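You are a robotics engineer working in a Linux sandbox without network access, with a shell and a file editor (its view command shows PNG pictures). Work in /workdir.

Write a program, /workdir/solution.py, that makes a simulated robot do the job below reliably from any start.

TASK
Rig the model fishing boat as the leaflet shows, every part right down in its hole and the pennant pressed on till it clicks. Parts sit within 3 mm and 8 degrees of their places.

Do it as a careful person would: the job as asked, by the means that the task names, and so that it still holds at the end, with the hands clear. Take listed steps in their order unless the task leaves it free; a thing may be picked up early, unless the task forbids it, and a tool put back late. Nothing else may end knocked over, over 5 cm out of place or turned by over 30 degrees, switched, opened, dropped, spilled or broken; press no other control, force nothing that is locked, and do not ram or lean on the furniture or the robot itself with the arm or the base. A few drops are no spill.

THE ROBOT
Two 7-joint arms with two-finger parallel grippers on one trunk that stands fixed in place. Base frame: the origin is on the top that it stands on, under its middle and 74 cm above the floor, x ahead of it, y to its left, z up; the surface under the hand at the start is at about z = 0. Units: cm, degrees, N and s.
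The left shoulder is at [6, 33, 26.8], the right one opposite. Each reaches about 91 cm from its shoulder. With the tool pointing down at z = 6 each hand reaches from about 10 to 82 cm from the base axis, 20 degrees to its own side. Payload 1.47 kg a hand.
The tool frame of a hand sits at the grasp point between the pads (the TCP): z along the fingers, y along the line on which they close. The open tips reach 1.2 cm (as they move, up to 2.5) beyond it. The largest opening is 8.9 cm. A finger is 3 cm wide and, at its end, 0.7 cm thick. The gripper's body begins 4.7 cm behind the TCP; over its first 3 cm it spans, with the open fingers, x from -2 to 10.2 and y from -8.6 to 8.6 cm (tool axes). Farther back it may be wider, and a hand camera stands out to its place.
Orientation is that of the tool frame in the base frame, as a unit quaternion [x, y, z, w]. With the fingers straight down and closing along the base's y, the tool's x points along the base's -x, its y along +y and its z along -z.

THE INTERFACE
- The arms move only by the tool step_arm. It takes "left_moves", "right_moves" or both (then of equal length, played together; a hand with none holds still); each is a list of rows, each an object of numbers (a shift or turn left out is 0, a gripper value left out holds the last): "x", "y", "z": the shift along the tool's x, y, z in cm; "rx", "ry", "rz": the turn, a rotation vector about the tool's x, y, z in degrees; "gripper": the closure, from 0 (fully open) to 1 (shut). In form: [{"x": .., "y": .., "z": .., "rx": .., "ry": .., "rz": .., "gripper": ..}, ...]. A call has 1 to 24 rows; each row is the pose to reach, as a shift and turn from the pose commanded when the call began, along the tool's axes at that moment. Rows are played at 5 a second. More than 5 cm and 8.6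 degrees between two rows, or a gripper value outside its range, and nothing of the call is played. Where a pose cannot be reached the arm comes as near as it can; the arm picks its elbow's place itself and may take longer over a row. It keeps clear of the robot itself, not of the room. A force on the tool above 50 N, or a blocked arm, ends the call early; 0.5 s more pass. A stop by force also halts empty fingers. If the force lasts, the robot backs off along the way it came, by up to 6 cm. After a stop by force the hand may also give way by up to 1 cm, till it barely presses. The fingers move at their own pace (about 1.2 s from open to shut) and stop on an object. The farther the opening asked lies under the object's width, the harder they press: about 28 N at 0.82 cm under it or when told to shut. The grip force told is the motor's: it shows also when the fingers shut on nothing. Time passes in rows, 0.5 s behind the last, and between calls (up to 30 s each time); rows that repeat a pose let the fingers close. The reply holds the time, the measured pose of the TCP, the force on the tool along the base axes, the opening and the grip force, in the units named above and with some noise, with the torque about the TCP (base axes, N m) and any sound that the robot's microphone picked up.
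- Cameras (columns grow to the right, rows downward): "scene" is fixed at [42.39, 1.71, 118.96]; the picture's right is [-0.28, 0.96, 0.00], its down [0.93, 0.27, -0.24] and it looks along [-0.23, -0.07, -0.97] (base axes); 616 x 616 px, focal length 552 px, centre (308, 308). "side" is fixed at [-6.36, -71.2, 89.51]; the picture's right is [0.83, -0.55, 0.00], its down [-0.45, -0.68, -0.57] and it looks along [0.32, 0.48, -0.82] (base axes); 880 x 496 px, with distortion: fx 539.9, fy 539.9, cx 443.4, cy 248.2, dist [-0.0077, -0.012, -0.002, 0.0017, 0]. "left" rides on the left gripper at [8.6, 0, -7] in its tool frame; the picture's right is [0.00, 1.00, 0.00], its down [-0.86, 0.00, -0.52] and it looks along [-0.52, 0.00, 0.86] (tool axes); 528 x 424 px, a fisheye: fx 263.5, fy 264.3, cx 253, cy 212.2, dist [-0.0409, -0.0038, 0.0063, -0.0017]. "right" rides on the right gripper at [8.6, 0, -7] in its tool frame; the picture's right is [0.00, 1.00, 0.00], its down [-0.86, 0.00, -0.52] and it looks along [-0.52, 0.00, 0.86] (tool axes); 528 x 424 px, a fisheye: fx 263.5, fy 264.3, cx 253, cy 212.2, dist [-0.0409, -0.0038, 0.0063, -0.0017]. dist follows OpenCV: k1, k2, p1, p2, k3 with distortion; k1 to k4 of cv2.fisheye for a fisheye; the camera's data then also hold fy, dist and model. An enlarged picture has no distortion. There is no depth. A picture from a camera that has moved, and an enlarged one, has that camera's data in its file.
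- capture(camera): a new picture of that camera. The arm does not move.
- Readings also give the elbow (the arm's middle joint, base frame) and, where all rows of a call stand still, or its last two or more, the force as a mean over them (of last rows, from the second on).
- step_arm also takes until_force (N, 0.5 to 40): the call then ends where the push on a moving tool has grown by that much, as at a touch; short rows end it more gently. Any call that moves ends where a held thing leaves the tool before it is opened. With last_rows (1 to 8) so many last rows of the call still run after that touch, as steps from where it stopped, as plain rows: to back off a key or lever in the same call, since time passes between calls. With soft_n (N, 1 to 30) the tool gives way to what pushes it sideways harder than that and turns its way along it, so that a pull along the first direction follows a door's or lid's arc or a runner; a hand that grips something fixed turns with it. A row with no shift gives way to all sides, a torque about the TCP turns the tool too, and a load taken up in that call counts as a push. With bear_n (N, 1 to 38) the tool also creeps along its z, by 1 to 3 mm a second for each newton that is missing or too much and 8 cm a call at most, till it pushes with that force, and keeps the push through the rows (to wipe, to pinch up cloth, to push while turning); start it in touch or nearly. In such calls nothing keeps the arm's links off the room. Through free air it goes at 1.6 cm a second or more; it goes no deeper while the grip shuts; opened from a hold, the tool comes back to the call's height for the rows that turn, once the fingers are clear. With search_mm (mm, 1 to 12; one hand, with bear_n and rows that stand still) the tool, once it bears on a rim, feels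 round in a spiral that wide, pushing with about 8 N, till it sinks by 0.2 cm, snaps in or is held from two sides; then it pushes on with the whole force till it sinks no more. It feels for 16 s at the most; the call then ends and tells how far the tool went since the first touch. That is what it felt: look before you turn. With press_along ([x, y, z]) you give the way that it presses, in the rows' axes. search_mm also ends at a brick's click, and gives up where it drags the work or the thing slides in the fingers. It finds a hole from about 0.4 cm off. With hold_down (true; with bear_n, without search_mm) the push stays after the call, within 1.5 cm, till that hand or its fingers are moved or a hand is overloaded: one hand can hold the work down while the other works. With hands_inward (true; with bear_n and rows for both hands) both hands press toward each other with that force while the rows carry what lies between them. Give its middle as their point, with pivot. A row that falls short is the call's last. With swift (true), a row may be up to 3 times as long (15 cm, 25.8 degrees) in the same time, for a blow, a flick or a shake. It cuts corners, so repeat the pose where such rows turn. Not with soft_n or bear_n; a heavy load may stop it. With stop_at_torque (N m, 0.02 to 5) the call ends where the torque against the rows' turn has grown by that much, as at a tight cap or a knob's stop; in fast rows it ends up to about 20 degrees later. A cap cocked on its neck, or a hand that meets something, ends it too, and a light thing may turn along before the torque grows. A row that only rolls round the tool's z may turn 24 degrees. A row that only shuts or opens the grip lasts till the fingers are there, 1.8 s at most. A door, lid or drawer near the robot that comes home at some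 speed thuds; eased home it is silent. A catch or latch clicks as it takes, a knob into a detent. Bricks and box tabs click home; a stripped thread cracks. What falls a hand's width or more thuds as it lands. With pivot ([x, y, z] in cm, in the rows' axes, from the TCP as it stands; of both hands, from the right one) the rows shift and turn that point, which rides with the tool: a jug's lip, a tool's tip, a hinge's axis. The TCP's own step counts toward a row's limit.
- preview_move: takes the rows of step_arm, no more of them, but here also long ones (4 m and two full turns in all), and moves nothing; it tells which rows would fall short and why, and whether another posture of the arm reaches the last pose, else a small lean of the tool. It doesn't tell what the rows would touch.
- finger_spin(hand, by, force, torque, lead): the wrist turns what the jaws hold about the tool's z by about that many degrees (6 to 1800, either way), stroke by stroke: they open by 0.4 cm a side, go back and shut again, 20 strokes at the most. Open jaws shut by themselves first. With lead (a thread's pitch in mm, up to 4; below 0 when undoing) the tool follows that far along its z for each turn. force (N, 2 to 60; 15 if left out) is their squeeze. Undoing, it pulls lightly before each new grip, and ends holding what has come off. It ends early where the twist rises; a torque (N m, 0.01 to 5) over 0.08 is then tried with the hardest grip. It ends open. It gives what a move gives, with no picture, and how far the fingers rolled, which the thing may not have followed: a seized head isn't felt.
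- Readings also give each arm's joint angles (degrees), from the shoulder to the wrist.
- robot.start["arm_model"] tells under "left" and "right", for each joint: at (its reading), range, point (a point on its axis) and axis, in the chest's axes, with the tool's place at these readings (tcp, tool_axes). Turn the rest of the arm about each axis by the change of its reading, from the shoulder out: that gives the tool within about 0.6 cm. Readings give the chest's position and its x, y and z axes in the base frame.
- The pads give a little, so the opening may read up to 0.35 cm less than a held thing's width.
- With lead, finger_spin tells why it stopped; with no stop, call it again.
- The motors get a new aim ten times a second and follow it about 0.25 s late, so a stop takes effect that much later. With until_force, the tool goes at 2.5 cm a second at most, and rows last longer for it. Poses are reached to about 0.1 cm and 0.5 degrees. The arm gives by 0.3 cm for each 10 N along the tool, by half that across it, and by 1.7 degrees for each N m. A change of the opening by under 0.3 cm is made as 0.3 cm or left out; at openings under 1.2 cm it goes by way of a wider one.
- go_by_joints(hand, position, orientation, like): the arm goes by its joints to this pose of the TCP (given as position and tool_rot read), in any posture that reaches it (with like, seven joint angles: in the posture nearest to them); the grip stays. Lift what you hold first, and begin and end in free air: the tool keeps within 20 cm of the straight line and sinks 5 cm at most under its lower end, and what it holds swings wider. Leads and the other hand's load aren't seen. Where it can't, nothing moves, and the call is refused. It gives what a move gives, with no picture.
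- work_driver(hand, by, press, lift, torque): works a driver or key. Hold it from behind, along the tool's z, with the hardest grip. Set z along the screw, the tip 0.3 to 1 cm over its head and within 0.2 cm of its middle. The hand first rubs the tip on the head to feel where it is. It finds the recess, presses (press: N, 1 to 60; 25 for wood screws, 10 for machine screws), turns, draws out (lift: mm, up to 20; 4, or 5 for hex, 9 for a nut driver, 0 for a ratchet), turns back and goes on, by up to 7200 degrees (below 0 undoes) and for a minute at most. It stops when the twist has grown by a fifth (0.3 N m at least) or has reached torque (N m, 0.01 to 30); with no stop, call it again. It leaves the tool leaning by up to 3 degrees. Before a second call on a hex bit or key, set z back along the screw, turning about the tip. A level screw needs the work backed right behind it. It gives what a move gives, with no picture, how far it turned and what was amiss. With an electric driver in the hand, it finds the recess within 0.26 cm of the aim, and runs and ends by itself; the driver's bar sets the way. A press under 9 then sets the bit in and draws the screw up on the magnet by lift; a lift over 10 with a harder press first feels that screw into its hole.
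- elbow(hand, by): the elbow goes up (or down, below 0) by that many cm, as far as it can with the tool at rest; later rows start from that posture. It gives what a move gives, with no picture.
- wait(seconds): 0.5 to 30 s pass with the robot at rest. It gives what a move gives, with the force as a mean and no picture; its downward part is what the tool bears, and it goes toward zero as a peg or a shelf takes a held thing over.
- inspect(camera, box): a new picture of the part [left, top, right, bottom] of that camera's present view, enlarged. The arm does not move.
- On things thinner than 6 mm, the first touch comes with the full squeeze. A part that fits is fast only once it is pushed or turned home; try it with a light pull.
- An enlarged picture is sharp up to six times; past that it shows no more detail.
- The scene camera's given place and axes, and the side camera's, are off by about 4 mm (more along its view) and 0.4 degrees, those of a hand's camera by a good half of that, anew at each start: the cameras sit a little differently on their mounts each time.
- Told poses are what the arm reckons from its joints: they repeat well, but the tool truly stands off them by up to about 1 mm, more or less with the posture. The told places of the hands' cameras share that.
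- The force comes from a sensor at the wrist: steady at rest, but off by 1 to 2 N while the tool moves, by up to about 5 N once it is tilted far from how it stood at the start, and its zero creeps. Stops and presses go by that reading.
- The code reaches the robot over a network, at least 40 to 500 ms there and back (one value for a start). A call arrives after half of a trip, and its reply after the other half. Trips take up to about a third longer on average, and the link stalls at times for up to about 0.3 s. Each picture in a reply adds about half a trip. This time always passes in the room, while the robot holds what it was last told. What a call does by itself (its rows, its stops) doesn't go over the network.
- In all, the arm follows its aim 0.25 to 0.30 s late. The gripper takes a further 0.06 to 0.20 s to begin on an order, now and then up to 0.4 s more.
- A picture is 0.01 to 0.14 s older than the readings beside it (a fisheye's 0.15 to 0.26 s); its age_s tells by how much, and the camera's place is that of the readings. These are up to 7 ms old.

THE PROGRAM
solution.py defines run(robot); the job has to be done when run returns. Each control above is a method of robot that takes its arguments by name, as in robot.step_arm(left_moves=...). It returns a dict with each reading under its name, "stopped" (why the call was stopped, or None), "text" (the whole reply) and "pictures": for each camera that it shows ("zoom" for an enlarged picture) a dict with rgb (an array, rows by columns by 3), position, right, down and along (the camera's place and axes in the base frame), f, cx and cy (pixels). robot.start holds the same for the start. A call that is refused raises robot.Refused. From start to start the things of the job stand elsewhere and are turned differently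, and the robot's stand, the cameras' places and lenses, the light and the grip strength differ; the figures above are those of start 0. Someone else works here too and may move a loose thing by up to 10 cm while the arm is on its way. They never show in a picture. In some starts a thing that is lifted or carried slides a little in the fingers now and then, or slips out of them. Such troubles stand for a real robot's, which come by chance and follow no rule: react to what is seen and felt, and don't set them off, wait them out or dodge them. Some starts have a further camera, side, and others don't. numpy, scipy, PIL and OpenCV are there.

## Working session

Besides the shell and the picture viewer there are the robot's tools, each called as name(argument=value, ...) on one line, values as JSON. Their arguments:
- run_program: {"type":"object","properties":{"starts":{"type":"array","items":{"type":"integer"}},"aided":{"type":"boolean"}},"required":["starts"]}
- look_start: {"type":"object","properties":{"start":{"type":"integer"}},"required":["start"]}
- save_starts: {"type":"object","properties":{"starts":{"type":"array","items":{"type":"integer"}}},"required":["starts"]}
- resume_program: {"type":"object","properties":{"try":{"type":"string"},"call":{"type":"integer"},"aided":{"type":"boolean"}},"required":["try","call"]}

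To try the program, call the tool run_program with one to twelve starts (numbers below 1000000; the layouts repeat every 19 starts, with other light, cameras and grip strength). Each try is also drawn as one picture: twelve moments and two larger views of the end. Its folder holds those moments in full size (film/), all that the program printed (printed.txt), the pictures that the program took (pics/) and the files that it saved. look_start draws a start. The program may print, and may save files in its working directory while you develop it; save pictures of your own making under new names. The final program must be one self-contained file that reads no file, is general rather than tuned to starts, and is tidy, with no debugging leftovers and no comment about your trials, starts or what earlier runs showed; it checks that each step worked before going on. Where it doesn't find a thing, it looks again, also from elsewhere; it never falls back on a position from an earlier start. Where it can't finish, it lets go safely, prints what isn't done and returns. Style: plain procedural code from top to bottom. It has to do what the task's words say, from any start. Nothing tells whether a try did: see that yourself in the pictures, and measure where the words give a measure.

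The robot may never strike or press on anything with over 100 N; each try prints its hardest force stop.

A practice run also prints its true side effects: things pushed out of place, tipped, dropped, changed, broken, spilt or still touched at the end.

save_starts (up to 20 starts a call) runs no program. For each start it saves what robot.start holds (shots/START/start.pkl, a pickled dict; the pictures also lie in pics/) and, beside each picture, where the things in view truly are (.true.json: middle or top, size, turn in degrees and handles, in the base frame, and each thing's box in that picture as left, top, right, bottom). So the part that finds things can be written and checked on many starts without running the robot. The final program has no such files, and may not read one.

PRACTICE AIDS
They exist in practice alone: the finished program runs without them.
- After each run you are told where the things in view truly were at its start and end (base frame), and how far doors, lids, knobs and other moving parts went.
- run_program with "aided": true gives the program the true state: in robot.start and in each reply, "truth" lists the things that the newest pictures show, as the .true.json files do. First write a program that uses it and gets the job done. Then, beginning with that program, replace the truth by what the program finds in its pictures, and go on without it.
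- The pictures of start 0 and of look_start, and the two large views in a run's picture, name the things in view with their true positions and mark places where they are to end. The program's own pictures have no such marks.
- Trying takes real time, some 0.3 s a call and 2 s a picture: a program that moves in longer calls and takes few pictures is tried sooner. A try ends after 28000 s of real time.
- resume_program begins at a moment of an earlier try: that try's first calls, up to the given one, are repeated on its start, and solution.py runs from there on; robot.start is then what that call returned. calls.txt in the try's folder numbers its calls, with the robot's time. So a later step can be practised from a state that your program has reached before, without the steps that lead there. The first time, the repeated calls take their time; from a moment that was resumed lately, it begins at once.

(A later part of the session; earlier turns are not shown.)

```bash
cd /workdir && ls runs | tail -14; ls runs/049_start166 runs/049_start166/film 2>/dev/null | head -40; cat cx.sh; wc runs/049_start166/printed.txt; sh cx.sh 49.166 Trouble 8 3 3 | cut -c1-220
```

```text
049_start118
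049_start119
049_start120
049_start128
049_start133
049_start147
049_start166
sim0
sim14
sim3
sim4
sim5
sim7
sim8
runs/049_start166:
calls.txt
film
film.png
log.pkl
pics
printed.txt
solution.py

runs/049_start166/film:
00_0s.png
01_23s.png
02_42s.png
03_90s.png
04_108s.png
05_159s.png
06_219s.png
07_336s.png
08_436s.png
09_580s.png
10_694s.png
11_859s.png
# cx.sh RUN.START regex [before [after]]: context of a log line
grep -m${5:-1} -B${3:-5} -A${4:-1} -E "$2" runs/$(printf %03d ${1%.*})_start${1#*.}/printed.txt | sed "s/{'until_force': \([0-9]*\)}/u\1/; s/ step//" | tr -s ' ' | cut -c1-125; echo
 3299  4041 24988 runs/049_start166/printed.txt
 #33 t82 go_b r [38.86, 7.24, 26.81] F[0.3, 0.0, -0.4] w3.04 
 #34 t85 go_b r [23.34, 34.39, 14.45] F[0.6, 0.1, -0.7] w3.04 
 fit0 rudder p[11] sup 0.93 d [-0.08 0.24 0.01] r [0.3 0.2 0.1]
 #36 t90 r [21.5, 38.47, 10.36] F[0.4, -0.1, -0.6] w3.04 u6 
 fit1 rudder p[11, 12] sup 0.74 d [-0.07 0.22 0.07] r [0.5 0.1 0. ]
 #38 t92 r [21.51, 38.47, 10.34] F[0.4, -0.2, -0.5] w1.21 
 #39 t95 r [21.55, 38.52, 15.59] F[0.7, 0.0, -0.9] w0.0 u20 stopped in row 11 (right hand): the held thing left the tool 
 #40 t97 r [21.55, 38.52, 15.6] F[0.6, 0.0, -1.0] w2.07 
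Trouble: the rudder has slipped out.
 #41 t100 r [22.98, 35.64, 18.73] F[0.5, -0.2, -0.5] w2.07 u20 
> locate rudder [240s]
 #42 t102 go_b r [56.92, 11.75, 30.23] F[0.2, -0.4, -0.7] w2.07 
--
 #64 t195 l [24.96, 32.45, 27.3] F[-0.3, -0.1, -0.1] w3.0 
 #65 t197 go_b l [23.18, 50.35, 29.86] F[0.0, 0.0, 0.2] w3.0 
 #66 t199 go_b l [19.06, 56.54, 23.17] F[-0.2, 0.1, 0.2] w3.0 
 #67 t200 go_b l [15.12, 58.0, 14.31] F[-0.2, -0.3, 0.6] w3.0 
 #68 t202 go_b l [12.35, 55.98, 7.03] F[0.0, 0.1, 0.4] w3.0 
 fit18 rudder p[21] sup 0.58 d [ 0.06 0.15 -0.05] r [0.1 0.4 2.4]
 #70 t207 l [16.44, 48.28, 5.12] F[-0.6, 0.3, 0.3] w3.0 u6 
 fit19 rudder p[21, 22] sup 0.39 d [-0.06 0.12 -0.03] r [ 1.2 -1. -0.6]
Trouble: the rudder is not where it should be.
 #72 t212 l [11.98, 55.89, 7.14] F[-0.4, 0.0, 0.7] w3.0 u20 
> locate rudder [446s]
 #73 t215 go_b l [26.58, 49.92, 29.59] F[-0.2, -0.4, 0.5] w3.0 
--
 #89 t301 l [25.01, 32.6, 27.34] F[-0.7, -0.1, 0.3] w3.0 
 #90 t304 go_b l [21.34, 54.15, 27.96] F[-0.3, 0.0, 0.6] w3.0 
 #91 t306 go_b l [16.61, 58.66, 18.59] F[0.0, -0.1, 0.7] w3.0 
 #92 t307 go_b l [14.14, 58.6, 12.53] F[-0.6, 0.2, 0.5] w3.0 
 #93 t308 go_b l [11.94, 56.89, 6.82] F[-0.3, 0.0, 0.6] w3.0 
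 fit34 rudder p[31] sup 0.51 d [ 0.01 0.32 -0.1 ] r [-0.1 0.5 0.5]
 #95 t313 l [15.95, 49.17, 4.86] F[-0.2, 0.5, 0.8] w3.0 u6 
 fit35 rudder p[31, 32] sup 0.39 d [ 0.05 0.27 -0.12] r [-0.6 0.4 2. ]
Trouble: the rudder is not where it should be.
 #97 t318 l [11.83, 56.99, 6.76] F[-0.2, 0.1, 0.5] w3.0 u20 
> locate rudder [705s]
 #98 t321 go_b l [16.27, 61.25, 28.04] F[-0.3, 0.4, 0.2] w3.0 
```

```bash
cd /workdir && cat src/f_finding.py
```

```text
# ---------------------------------------------------------------- finding things

SURE = 0.55    # the share of a thing's outline that must lie on edges for it to count as seen
OVERVIEWS = (32.0, 22.0, 42.0)    # how far ahead the cameras stand for each look over the whole table


def middle_of(name, T=None):
    return apply(places[name] if T is None else T, SHAPES[kind(name)]["middle"])


def corners_of(name, T=None):
    return apply(places[name] if T is None else T, SHAPES[kind(name)]["corners"])


def slot_of(name):
    rack, slot = SLOTS[name]
    return places[rack] @ slot


def seats_of(name, every=30):
    on, seat = SEATS[name]
    return [places[on] @ seat @ T for T in same_turns(name, every)]


def nearest_seat(name, T):
    return min(seats_of(name, 1), key=lambda seat: turn_angle(inverse(seat) @ T))


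def in_slot(name):
    return name in places and is_near(places[name], slot_of(name), 1.5, 12)


def is_home(name):
    """Whether the part was last seen right down in its seat."""
    if name not in places:
        return False
    miss = inverse(nearest_seat(name, places[name])) @ places[name]
    aside, proud = (0.9, 0.45) if name == "pennant" else (0.4, 0.2)    # the masthead sways, and a press is to come
    return np.hypot(*miss[:2, 3]) < aside and -0.8 < miss[2, 3] < proud and turn_angle(miss) < 6


def note_place(name, T):
    """Note a thing's new pose, and that of the parts that stand on it."""
    riders = now["seated"] if name == "hull" else [part for part in SLOTS if SLOTS[part][0] == name and in_slot(part)]
    for part in riders:
        places[part] = T @ inverse(places[name]) @ places[part]
    places[name] = T


def look_from(eyes, target, hands=HANDS, alone=True):
    """Bring a hand's camera to the handiest of these points, facing the target; gives that hand."""
    room, choices = room_without(), []
    for hand in hands:
        postures = []
        for eye in eyes:
            along = unit(np.subtract(target, eye))
            across = unit(np.cross(along, EX))
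            for roll in range(0, 360, 30):
                axes = np.column_stack([np.cross(across, along), across, along]) @ turn(EZ, roll) @ turn(EY, 16)
                postures.append(postures_for(hand, pose(eye - axes @ CAMERA[:3, 3], axes)))
        postures = np.vstack(postures)
        costs = strain(postures) + abs(postures - now[hand]["posture"]).mean(1) / 200
        best = np.argsort(costs)[:300]
        if len(best):
            other_arm = standing_arm(OTHER[hand], PARKED) if alone else standing_arm(OTHER[hand]) + (0, 0, 0, 4)
            gaps = free_gaps(hand, postures[best], tool_balls(hand), room, other_arm)
            choices += [(costs[i], hand, postures[i]) for i in best[gaps > 3.5][:1]]
    if not choices:
        raise OutOfReach("no camera can be brought there")
    _, hand, posture = min(choices, key=lambda choice: choice[0])
    if alone:
        park(OTHER[hand])
    travel(hand, posture)
    return hand


def calibrate(hand):
    """Find how the hand's camera truly sits from where it shows the fingers."""
    views = []
    for width, sides in ((2.0, (0,)), (WIDEST, (-5, 5))):
        set_opening(hand, width)
        for side in sides:
            picture = snap(hand, apply(now[hand]["tool"], (0.3, side, tip_reach(width) - 1.8)), 4.4)
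            solids = [(colour, apply(inverse(picture["tool"]) @ T, points))
                      for name, T in gripper_poses(hand).items() for colour, points in SHAPES[kind(name)]["solids"]]
            views.append(dict(picture, camera=CAMERA, body=shape(*solids), screens={}))
    play = (0.25, 0.25, 0.5, 0.004, 0.004, 0.004)
    results = [refine(views, np.eye(4), CAMERA, play, np.r_[0, 0, depth, 0, 0, 0], (60, 40, 25, 15, 8, 5, 3))
               for depth in (-1.5, 0, 1.5)]
    T, support = max(results, key=lambda result: result[1])
    if support > SURE:
        now[hand]["camera"] = inverse(T) @ CAMERA


def overview(ahead):
    """Pictures from above along the whole work area."""
    pictures = []
    for hand, sides in (("right", (-15, -45)), ("left", (45, 15, 75))):
        for side in sides:
            look_from([np.array([ahead, side, 55.0])], (32, side, 0), [hand])
            if now[hand]["camera"] is CAMERA and not now[hand]["holds"]:
                calibrate(hand)
            pictures.append(snap(hand, (32, side, 0), 57))
    return pictures


def find_leaflet(pictures):
    """Find the large white board that stands somewhere behind the hull; tells whether it is there."""
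    views = [view_of(picture, "leaflet") for picture in pictures]
    matches = []
    for x, y, yaw in np.mgrid[42:54:11, -16:18:11, -20:25:4].reshape(3, -1).T:
        T = pose((x, places["hull"][1, 3] + y, 0), turn(EZ, yaw))
        scores = sum(rate(view, T, T + GRID, 0.6) for view in views)
        matches.append((scores.max(), T + GRID[scores.argmax()]))
    results = [refine(views, T, T, (1, 1, 0.01, 0.001, 0.001, 0.05), reaches=(12, 10, 8, 6, 4, 3))
               for _, T in best_first(matches)[:5]]
    T, support = max(results, key=lambda result: result[1])
    if support > 0.75:
        places["leaflet"] = T
    return support > 0.75


def on_table(point):
    return 0 < point[0] < 62


def match_at(name, pictures, T):
    """How well the thing suits the best of the pictures at about that pose."""
    poses = np.array([shifted(T, shift) for shift in np.mgrid[-0.3:0.31:0.3, -0.3:0.31:0.3, 0:1].reshape(3, -1).T])
    return max((rate(view_of(picture, name), T, poses, 0.15).max() for picture in pictures
                if in_frame(picture, project(picture, middle_of(name, T)))), default=0)


def find_top(name, pictures):
    """Find the hull or a rack, near where it stood if that is known; tells whether it is there."""
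    old = places.get(name)
    matches = search(name, pictures, on_table, 12)
    if old is not None:
        matches = [(score + 0.25, T) for score, T in matches if is_near(T, old, 14, 181)]
    if not matches or matches[0][0] < 1:
        return False
    T = matches[0][1]
    twins = [T, T @ pose(axes=turn(EZ, 180))]
    if old is not None:
        T = min(twins, key=lambda twin: turn_angle(inverse(old) @ twin))
    elif name == "sail_rack":
        T = max(twins, key=lambda twin: sum(match_at(part, pictures, twin @ slot)
                                            for part, (rack, slot) in SLOTS.items() if rack == name))
    note_place(name, T)
    return True


def take_stock():
    """Note where everything on the table stands."""
    places.update({"post": pose(), **{"foot " + hand: pose(now[hand]["shoulder"] * (1, 1, 0)) for hand in HANDS}})
    for ahead in OVERVIEWS:
        pictures = overview(ahead)
        if all(name in places or find_top(name, pictures) for name in TOPS) and find_leaflet(pictures):
            break
    else:
        raise Trouble("the hull, a rack or the leaflet is nowhere to be seen")
    places.update({name: slot_of(name) for name in SLOTS if name not in FITTINGS})
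    bottles = [T for score, T in search("bottle", pictures, on_table, 14) if score > 0.72]
    places.update({f"bottle {number}": T for number, T in enumerate(bottles)})
    if bottles:
        places["clutter"] = pose(np.median(bottles, axis=0)[:3, 3])
    for name in FITTINGS:
        matches = [(match_at(name, pictures, slot_of(name)), slot_of(name))]
        places[name] = max(matches + search(name, pictures, in_work_area, 4), key=lambda match: match[0])[1]
    now["floor"] = 0.0


def views_about(name, target, reach, sides):
    """Views of all within reach of the target from so many sides, each from where little stands in the way."""
    radius, views = SHAPES[kind(name)]["radius"], []
    slants = (0.4,) if sides == 1 else (0.55, 0.25, 0.8)
    ways = lathe([(slant, np.sqrt(1 - slant ** 2)) for slant in slants]).reshape(len(slants), sides, -1, 3)
    for side in range(sides):
        eyes = target + (30 + radius) * ways[:, side, 1:-1].reshape(-1, 3)
        hidden = np.array([np.sum(first_hits(eye, places, target + box(3, 3, (0, 1)))[0] < 0.98) for eye in eyes])
        hidden += 2 * (eyes[:, 2] != eyes[0, 2])
        for most in (np.sort(hidden)[2], np.inf):
            with contextlib.suppress(OutOfReach):
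                hand = look_from(eyes[hidden <= most], target)
                views.append(view_of(snap(hand, target, 2 * (reach + radius)), name))
                break
    if not views:
        raise OutOfReach(f"no camera gets near the {name}")
    return views


def matches_about(name, views, target, reach, earlier):
    """Matches (score, pose) of a part in these views, the best first: at rest, in a hole, or leaning anyhow."""
    body = SHAPES[kind(name)]

    def match(T, frame, play, favour=0.0):
        T = fit(views, T, frame, play)[0]
        return np.mean([rate(view, T, T[None], 0.05)[0] for view in views]) * (1 + favour + UPRIGHT * T[2, 2]), T

    def within_reach(point):
        return in_work_area(point) and np.hypot(*(point - target)[:2]) < 2 * reach + body["radius"] + 8

    palettes = [(), *zip(np.unique(body["colours"][body["dot_owner"][:100]]))][:1 if len(views) == 1 else None]
    rests = [T for view in views for colours in palettes
             for score, T in search(name, [view], within_reach, 1 if colours else 3, colours) if score > 0.5]
    matches = [match(T, pose(middle_of(name, T)), (0.15, 0.15, 0.03, 0.001, 0.001, 0.05), 0.05)
               for T in distinct(name, rests)]
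    for T in (slot_of(name), seats_of(name)[0]):
        if np.hypot(*(middle_of(name, T) - target)[:2]) < reach + 3:
            matches += [match(T, T, (0.15, 0.15, 0.03, 0.02, 0.02, 0.05), 0.15),
                        match(shifted(T, STROKES[kind(name)] * EZ), T, (0.2, 0.2, 0.2, 0.06, 0.06, 0.05))]
    if len(views) > 1:
        play = np.r_[0.15 + 0.05 * np.ptp(body["corners"], axis=0), np.full(3, 0.8 / body["radius"])]
        leaning = earlier + search_space(name, views, target, reach)
        matches += [match(T, T @ pose(body["middle"]), play) for T in leaning]
    return best_first([(score, T) for score, T in matches if in_work_area(middle_of(name, T))])


def study(name, target, sides):
    """The best match (score, pose) of a part about the target, seen from so many sides, first widely, then closely."""
    poses = []
    for reach in (13, 1.5):
        views = views_about(name, target, reach, sides)
        poses = distinct(name, [T for _, T in matches_about(name, views, target, reach, poses[:4])])
        score = np.sort([rate(view, poses[0], poses[0][None], 0.05)[0] for view in views])[-2:].mean() if poses else 0
        if score < 0.4:
            return 0, None
        target = middle_of(name, poses[0])
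    corners = corners_of(name, poses[0])
    sunk = np.maximum(cover(TOPS, corners), -corners[:, 2]).max()
    return score, shifted(poses[0], sunk * (sunk < 0.5) * EZ)


def sightings(name):
    """Matches (score, pose) of a loose part, one look after another: where it was last, then all over the table."""
    below = middle_of(name, now["lost"][name]) * (1, 1, 0)
    for sides in (4,) if any(now["troubles"]) else (1, 4):
        yield study(name, below + (cover(TOPS, below) + 2) * EZ, sides)
    for ahead in OVERVIEWS:
        pictures = overview(ahead)
        for top in TOPS:
            find_top(top, pictures)
        matches = [(match_at(name, pictures, T), T) for T in (slot_of(name), seats_of(name)[0])]
        for _, T in best_first(matches + search(name, pictures, in_work_area, 8))[:3]:
            with contextlib.suppress(OutOfReach):
                yield study(name, middle_of(name, T), 4)


def locate(name):
    """Find the boat or a loose part anew; the longer nothing better shows, the poorer a match will do."""
    if name == "hull" or name in now["seated"]:
        if any(find_top("hull", overview(ahead)) for ahead in OVERVIEWS):
            return
    else:
        places.pop(name, None)
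        best = 0, None
        for looks, match in enumerate(sightings(name)):
            best = best_first([best, match])[0]
            if best[0] > 0.87 - 0.02 * looks:
                places[name] = best[1]
                return
    raise Trouble(f"the {name} is nowhere to be seen")
```

```bash
cd /workdir && cat fm.py | head -50; sed -n '/Trouble: the rudder has slipped/,/Trouble: the rudder is not/p' runs/049_start166/printed.txt | tr -s ' \n' | cut -c1-150 | head -70; ls runs/049_start166/pics | head
```

```text
# fm.py cols size RUN:spec ...   (spec = fit[:i,j] or pN; RUN may be omitted to repeat)
from fv import *
ims=[]
for a in sys.argv[3:]:
    if '/' in a: r,a=a.split('/');L=load(r if '_' in r or 'sim' in r else r.split('.')[0].zfill(3)+'_*t'+r.split('.')[1])
    if a[0]=='p': ims.append(over(picture(L,int(a[1:])),None,r+' '+a));continue
    k,_,sel=a.partition(':');k=int(k);V=views(L,k)
    for v in (V if not sel else [V[int(j)] for j in sel.split(',')]): ims.append(over(v,L['fits'][k]['R'],f"{r} fit{k} p{v['id']}"))
mon(ims,int(sys.argv[1]),size=int(sys.argv[2]))
Trouble: the rudder has slipped out.
 #41 t100 step r [22.98, 35.64, 18.73] F[0.5, -0.2, -0.5] w2.07 {'until_force': 20} 
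> locate rudder [240s]
 #42 t102 go_b r [56.92, 11.75, 30.23] F[0.2, -0.4, -0.7] w2.07 
 #43 t104 go_b r [67.61, -16.02, 36.88] F[0.2, -0.4, -0.6] w2.07 
 #44 t106 go_b r [51.32, -63.43, 43.76] F[0.0, 0.2, 0.0] w2.07 
 #45 t108 go_b r [24.92, -77.4, 44.64] F[0.2, 0.1, 0.2] w2.07 
 #46 t112 go_b l [21.44, 39.33, 31.32] F[0.1, -0.3, 0.2] w8.85 
 #48 t114 go_b l [16.02, 48.77, 29.69] F[-0.1, -0.4, 0.3] w8.85 
 #50 t118 go_b l [21.23, 28.48, 31.46] F[-0.4, 0.2, 0.0] w8.85 
 #51 t119 go_b l [17.98, 27.74, 28.1] F[-0.3, 0.0, -0.1] w8.85 
 #53 t122 go_b l [25.02, 32.08, 29.7] F[-0.3, 0.2, 0.0] w8.85 
 fit2 rudder p[13, 14, 15, 16] sup 0.62 d [-0.01 -0.03 -0.01] r [ 0. 0. -0.8]
 fit3 rudder p[13, 14, 15, 16] sup 0.26 d [ 0.03 -0.04 -0. ] r [0. 0. 0.6]
 fit4 rudder p[13, 14, 15, 16] sup 0.17 d [-0.02 -0.08 -0. ] r [-0.2 -0.2 -1.4]
 fit5 rudder p[13, 14, 15, 16] sup 0.19 d [ 0.1 0.21 -0.12] r [-2.2 0.7 0.4]
 fit6 rudder p[13, 14, 15, 16] sup 0.63 d [-0.24 0.11 -0.1 ] r [-0.3 -0.7 -1.4]
 fit7 rudder p[13, 14, 15, 16] sup 0.48 d [ 0.62 -0.17 -0.92] r [-1.3 13.3 -3.4]
 MATCH8 rudder 4 13 [0.9 1. 1. 1. ] [18.2 44.8 4.2] up-0.3 err None
 #55 t150 go_b l [26.48, 49.93, 29.44] F[-0.1, -0.1, 0.6] w8.85 
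 #57 t154 go_b l [19.34, 45.75, 31.16] F[-0.5, 0.2, 0.4] w8.85 
 #59 t157 go_b l [4.47, 46.51, 27.37] F[-0.3, 0.0, 0.5] w8.85 
 #61 t159 go_b l [4.28, 47.64, 27.67] F[-0.1, 0.0, 0.4] w8.85 
 #62 t162 go_b l [24.97, 32.41, 27.31] F[-0.2, -0.5, 0.0] w8.85 
 fit9 rudder p[17, 18, 19, 20] sup 0.40 d [0.03 0.02 0.05] r [ 0. -0. 0.]
 fit10 rudder p[17, 18, 19, 20] sup 0.24 d [-0.01 0.04 0.02] r [ 0. 0. -0.2]
 fit11 rudder p[17, 18, 19, 20] sup 0.40 d [0.08 0.06 0.04] r [ 0.1 -0.2 -0.4]
 fit12 rudder p[17, 18, 19, 20] sup 0.33 d [-0.24 -0.02 0.36] r [ 0.3 -0.9 0.7]
 fit13 rudder p[17, 18, 19, 20] sup 0.22 d [ 0.11 0. -0.07] r [ 0.8 -0.4 2.2]
 fit14 rudder p[17, 18, 19, 20] sup 0.15 d [-1.65 -0.21 -0.34] r [ -4.5 -14.2 2.4]
 fit15 rudder p[17, 18, 19, 20] sup 0.45 d [-0.09 0.09 -0.06] r [-1.3 -1.4 -2. ]
 fit16 rudder p[17, 18, 19, 20] sup 0.26 d [ 0.06 -0.16 -0.41] r [2.9 4.8 0. ]
 MATCH17 rudder 4 1.5 [0.8 0.9 0.9 0.4] [18.2 44.9 4.3] up-0.3 err None
 PLAN rudder left 9.2 lean 78 - w 1.2 tcp [-0.02 -0. 1.47] x [ 0.87 -0. -0.5 ] to [0, 0, 9] 
> take rudder [412s]
 #64 t195 step l [24.96, 32.45, 27.3] F[-0.3, -0.1, -0.1] w3.0 
 #65 t197 go_b l [23.18, 50.35, 29.86] F[0.0, 0.0, 0.2] w3.0 
 #66 t199 go_b l [19.06, 56.54, 23.17] F[-0.2, 0.1, 0.2] w3.0 
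 #67 t200 go_b l [15.12, 58.0, 14.31] F[-0.2, -0.3, 0.6] w3.0 
 #68 t202 go_b l [12.35, 55.98, 7.03] F[0.0, 0.1, 0.4] w3.0 
 fit18 rudder p[21] sup 0.58 d [ 0.06 0.15 -0.05] r [0.1 0.4 2.4]
 #70 t207 step l [16.44, 48.28, 5.12] F[-0.6, 0.3, 0.3] w3.0 {'until_force': 6} 
 fit19 rudder p[21, 22] sup 0.39 d [-0.06 0.12 -0.03] r [ 1.2 -1. -0.6]
Trouble: the rudder is not where it should be.
000_left.json
000_left.png
000_right.json
000_right.png
000_scene.json
000_scene.png
000_side.json
000_side.png
009_zoom.json
009_zoom.png
```

View /workdir/runs/049_start166/film.png

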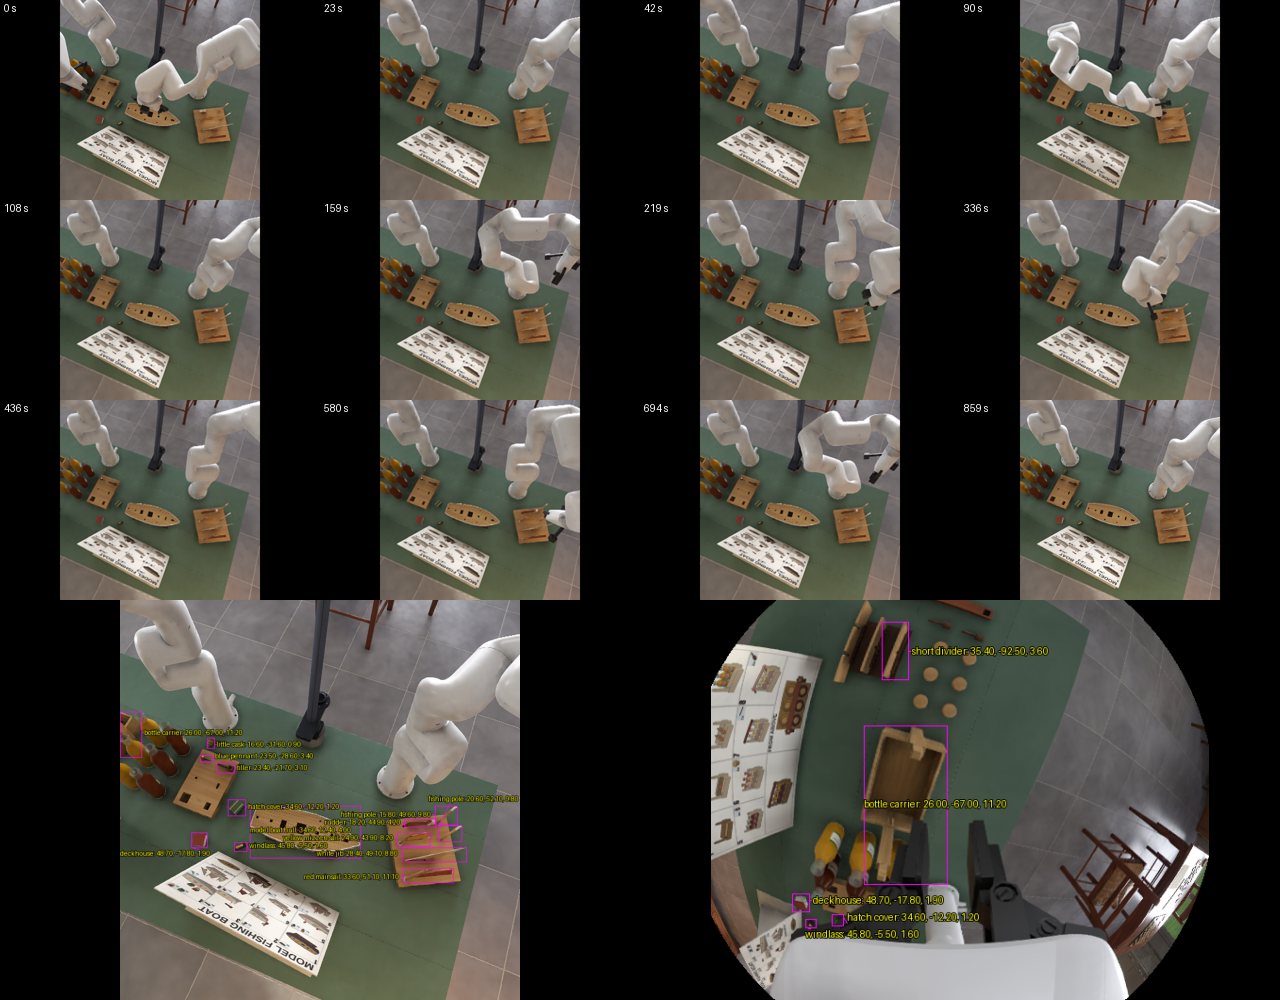

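```bash
cd /workdir && python3 fm.py 4 330 49.166/17 19 35 && grep -E "PLAN|fit[0-9]+ rudder p\[[0-9]+(, [0-9]+)?\] |MATCH.* 1.5|Trouble" runs/049_start166/printed.txt | tr -s ' ' | cut -c1-130
```

```text
 PLAN rudder right 3.6 lean 45 45 w 1.2 tcp [0.05 0. 3.31] x [-0.71 0. 0.71] to [0, 0, 9] 
 fit0 rudder p[11] sup 0.93 d [-0.08 0.24 0.01] r [0.3 0.2 0.1]
 fit1 rudder p[11, 12] sup 0.74 d [-0.07 0.22 0.07] r [0.5 0.1 0. ]
Trouble: the rudder has slipped out.
 MATCH17 rudder 4 1.5 [0.8 0.9 0.9 0.4] [18.2 44.9 4.3] up-0.3 err None
 PLAN rudder left 9.2 lean 78 - w 1.2 tcp [-0.02 -0. 1.47] x [ 0.87 -0. -0.5 ] to [0, 0, 9] 
 fit18 rudder p[21] sup 0.58 d [ 0.06 0.15 -0.05] r [0.1 0.4 2.4]
 fit19 rudder p[21, 22] sup 0.39 d [-0.06 0.12 -0.03] r [ 1.2 -1. -0.6]
Trouble: the rudder is not where it should be.
 MATCH33 rudder 4 1.5 [0.8 1. 0.7 0.7] [18.3 44.7 4.3] up-0.3 err None
 PLAN rudder left 10.2 lean 78 - w 1.2 tcp [ 0.02 -0. 2.55] x [ 0.87 -0. -0.5 ] to [0, 0, 9] 
 fit34 rudder p[31] sup 0.51 d [ 0.01 0.32 -0.1 ] r [-0.1 0.5 0.5]
 fit35 rudder p[31, 32] sup 0.39 d [ 0.05 0.27 -0.12] r [-0.6 0.4 2. ]
Trouble: the rudder is not where it should be.
 MATCH49 rudder 4 1.5 [0.7 0.8 0.7 0.8] [18.2 44.7 4.3] up-0.3 err None
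 MATCH64 rudder 4 1.5 [0.7 0.8 0.7 0.8] [18.2 44.7 4.3] up-0.3 err None
 MATCH79 rudder 4 1.5 [0.8 0.9 0.8 0.4] [18.2 44.8 4.3] up-0.3 err None
 PLAN rudder left 11.2 lean 78 - w 1.2 tcp [ 0.02 -0. 2.55] x [ 0.87 -0. -0.5 ] to [0, 0, 9] 
 fit80 rudder p[62] sup 0.53 d [ 0.01 0.24 -0.05] r [ 0.3 0.9 -1.7]
 fit81 rudder p[62, 63] sup 0.43 d [ 0.06 0.13 -0.11] r [ 1.3 0.5 -0.6]
Trouble: the rudder is not where it should be.
 MATCH98 rudder 4 1.5 [0.8 1.1 0.7 0.6] [18.3 44.7 4.4] up-0.3 err None
 PLAN rudder left 12.2 lean 78 - w 1.2 tcp [-0.15 -0. 2.24] x [ 0.87 -0. -0.5 ] to [0, 0, 9] 
 fit99 rudder p[72] sup 0.59 d [-0.02 0.31 -0.1 ] r [-0.2 0.6 2. ]
 fit100 rudder p[72, 73] sup 0.36 d [ 0.16 -0.03 0.01] r [-0.5 0.2 2. ]
Trouble: the rudder is not where it should be.
 MATCH114 rudder 4 1.5 [0.8 1.1 0.7 0.7] [18.3 44.7 4.3] up-0.3 err None
 PLAN rudder left 13.2 lean 78 - w 1.2 tcp [ 0.02 -0. 2.55] x [ 0.87 -0. -0.5 ] to [0, 0, 9] 
 fit115 rudder p[82] sup 0.59 d [ 0.05 0.27 -0.09] r [-0.1 0.6 2.1]
 fit116 rudder p[82, 83] sup 0.40 d [-0.01 0.24 -0.09] r [ 0.8 0.1 -1.2]
Trouble: the rudder is not where it should be.
Trouble: the rudder would not go in.
```

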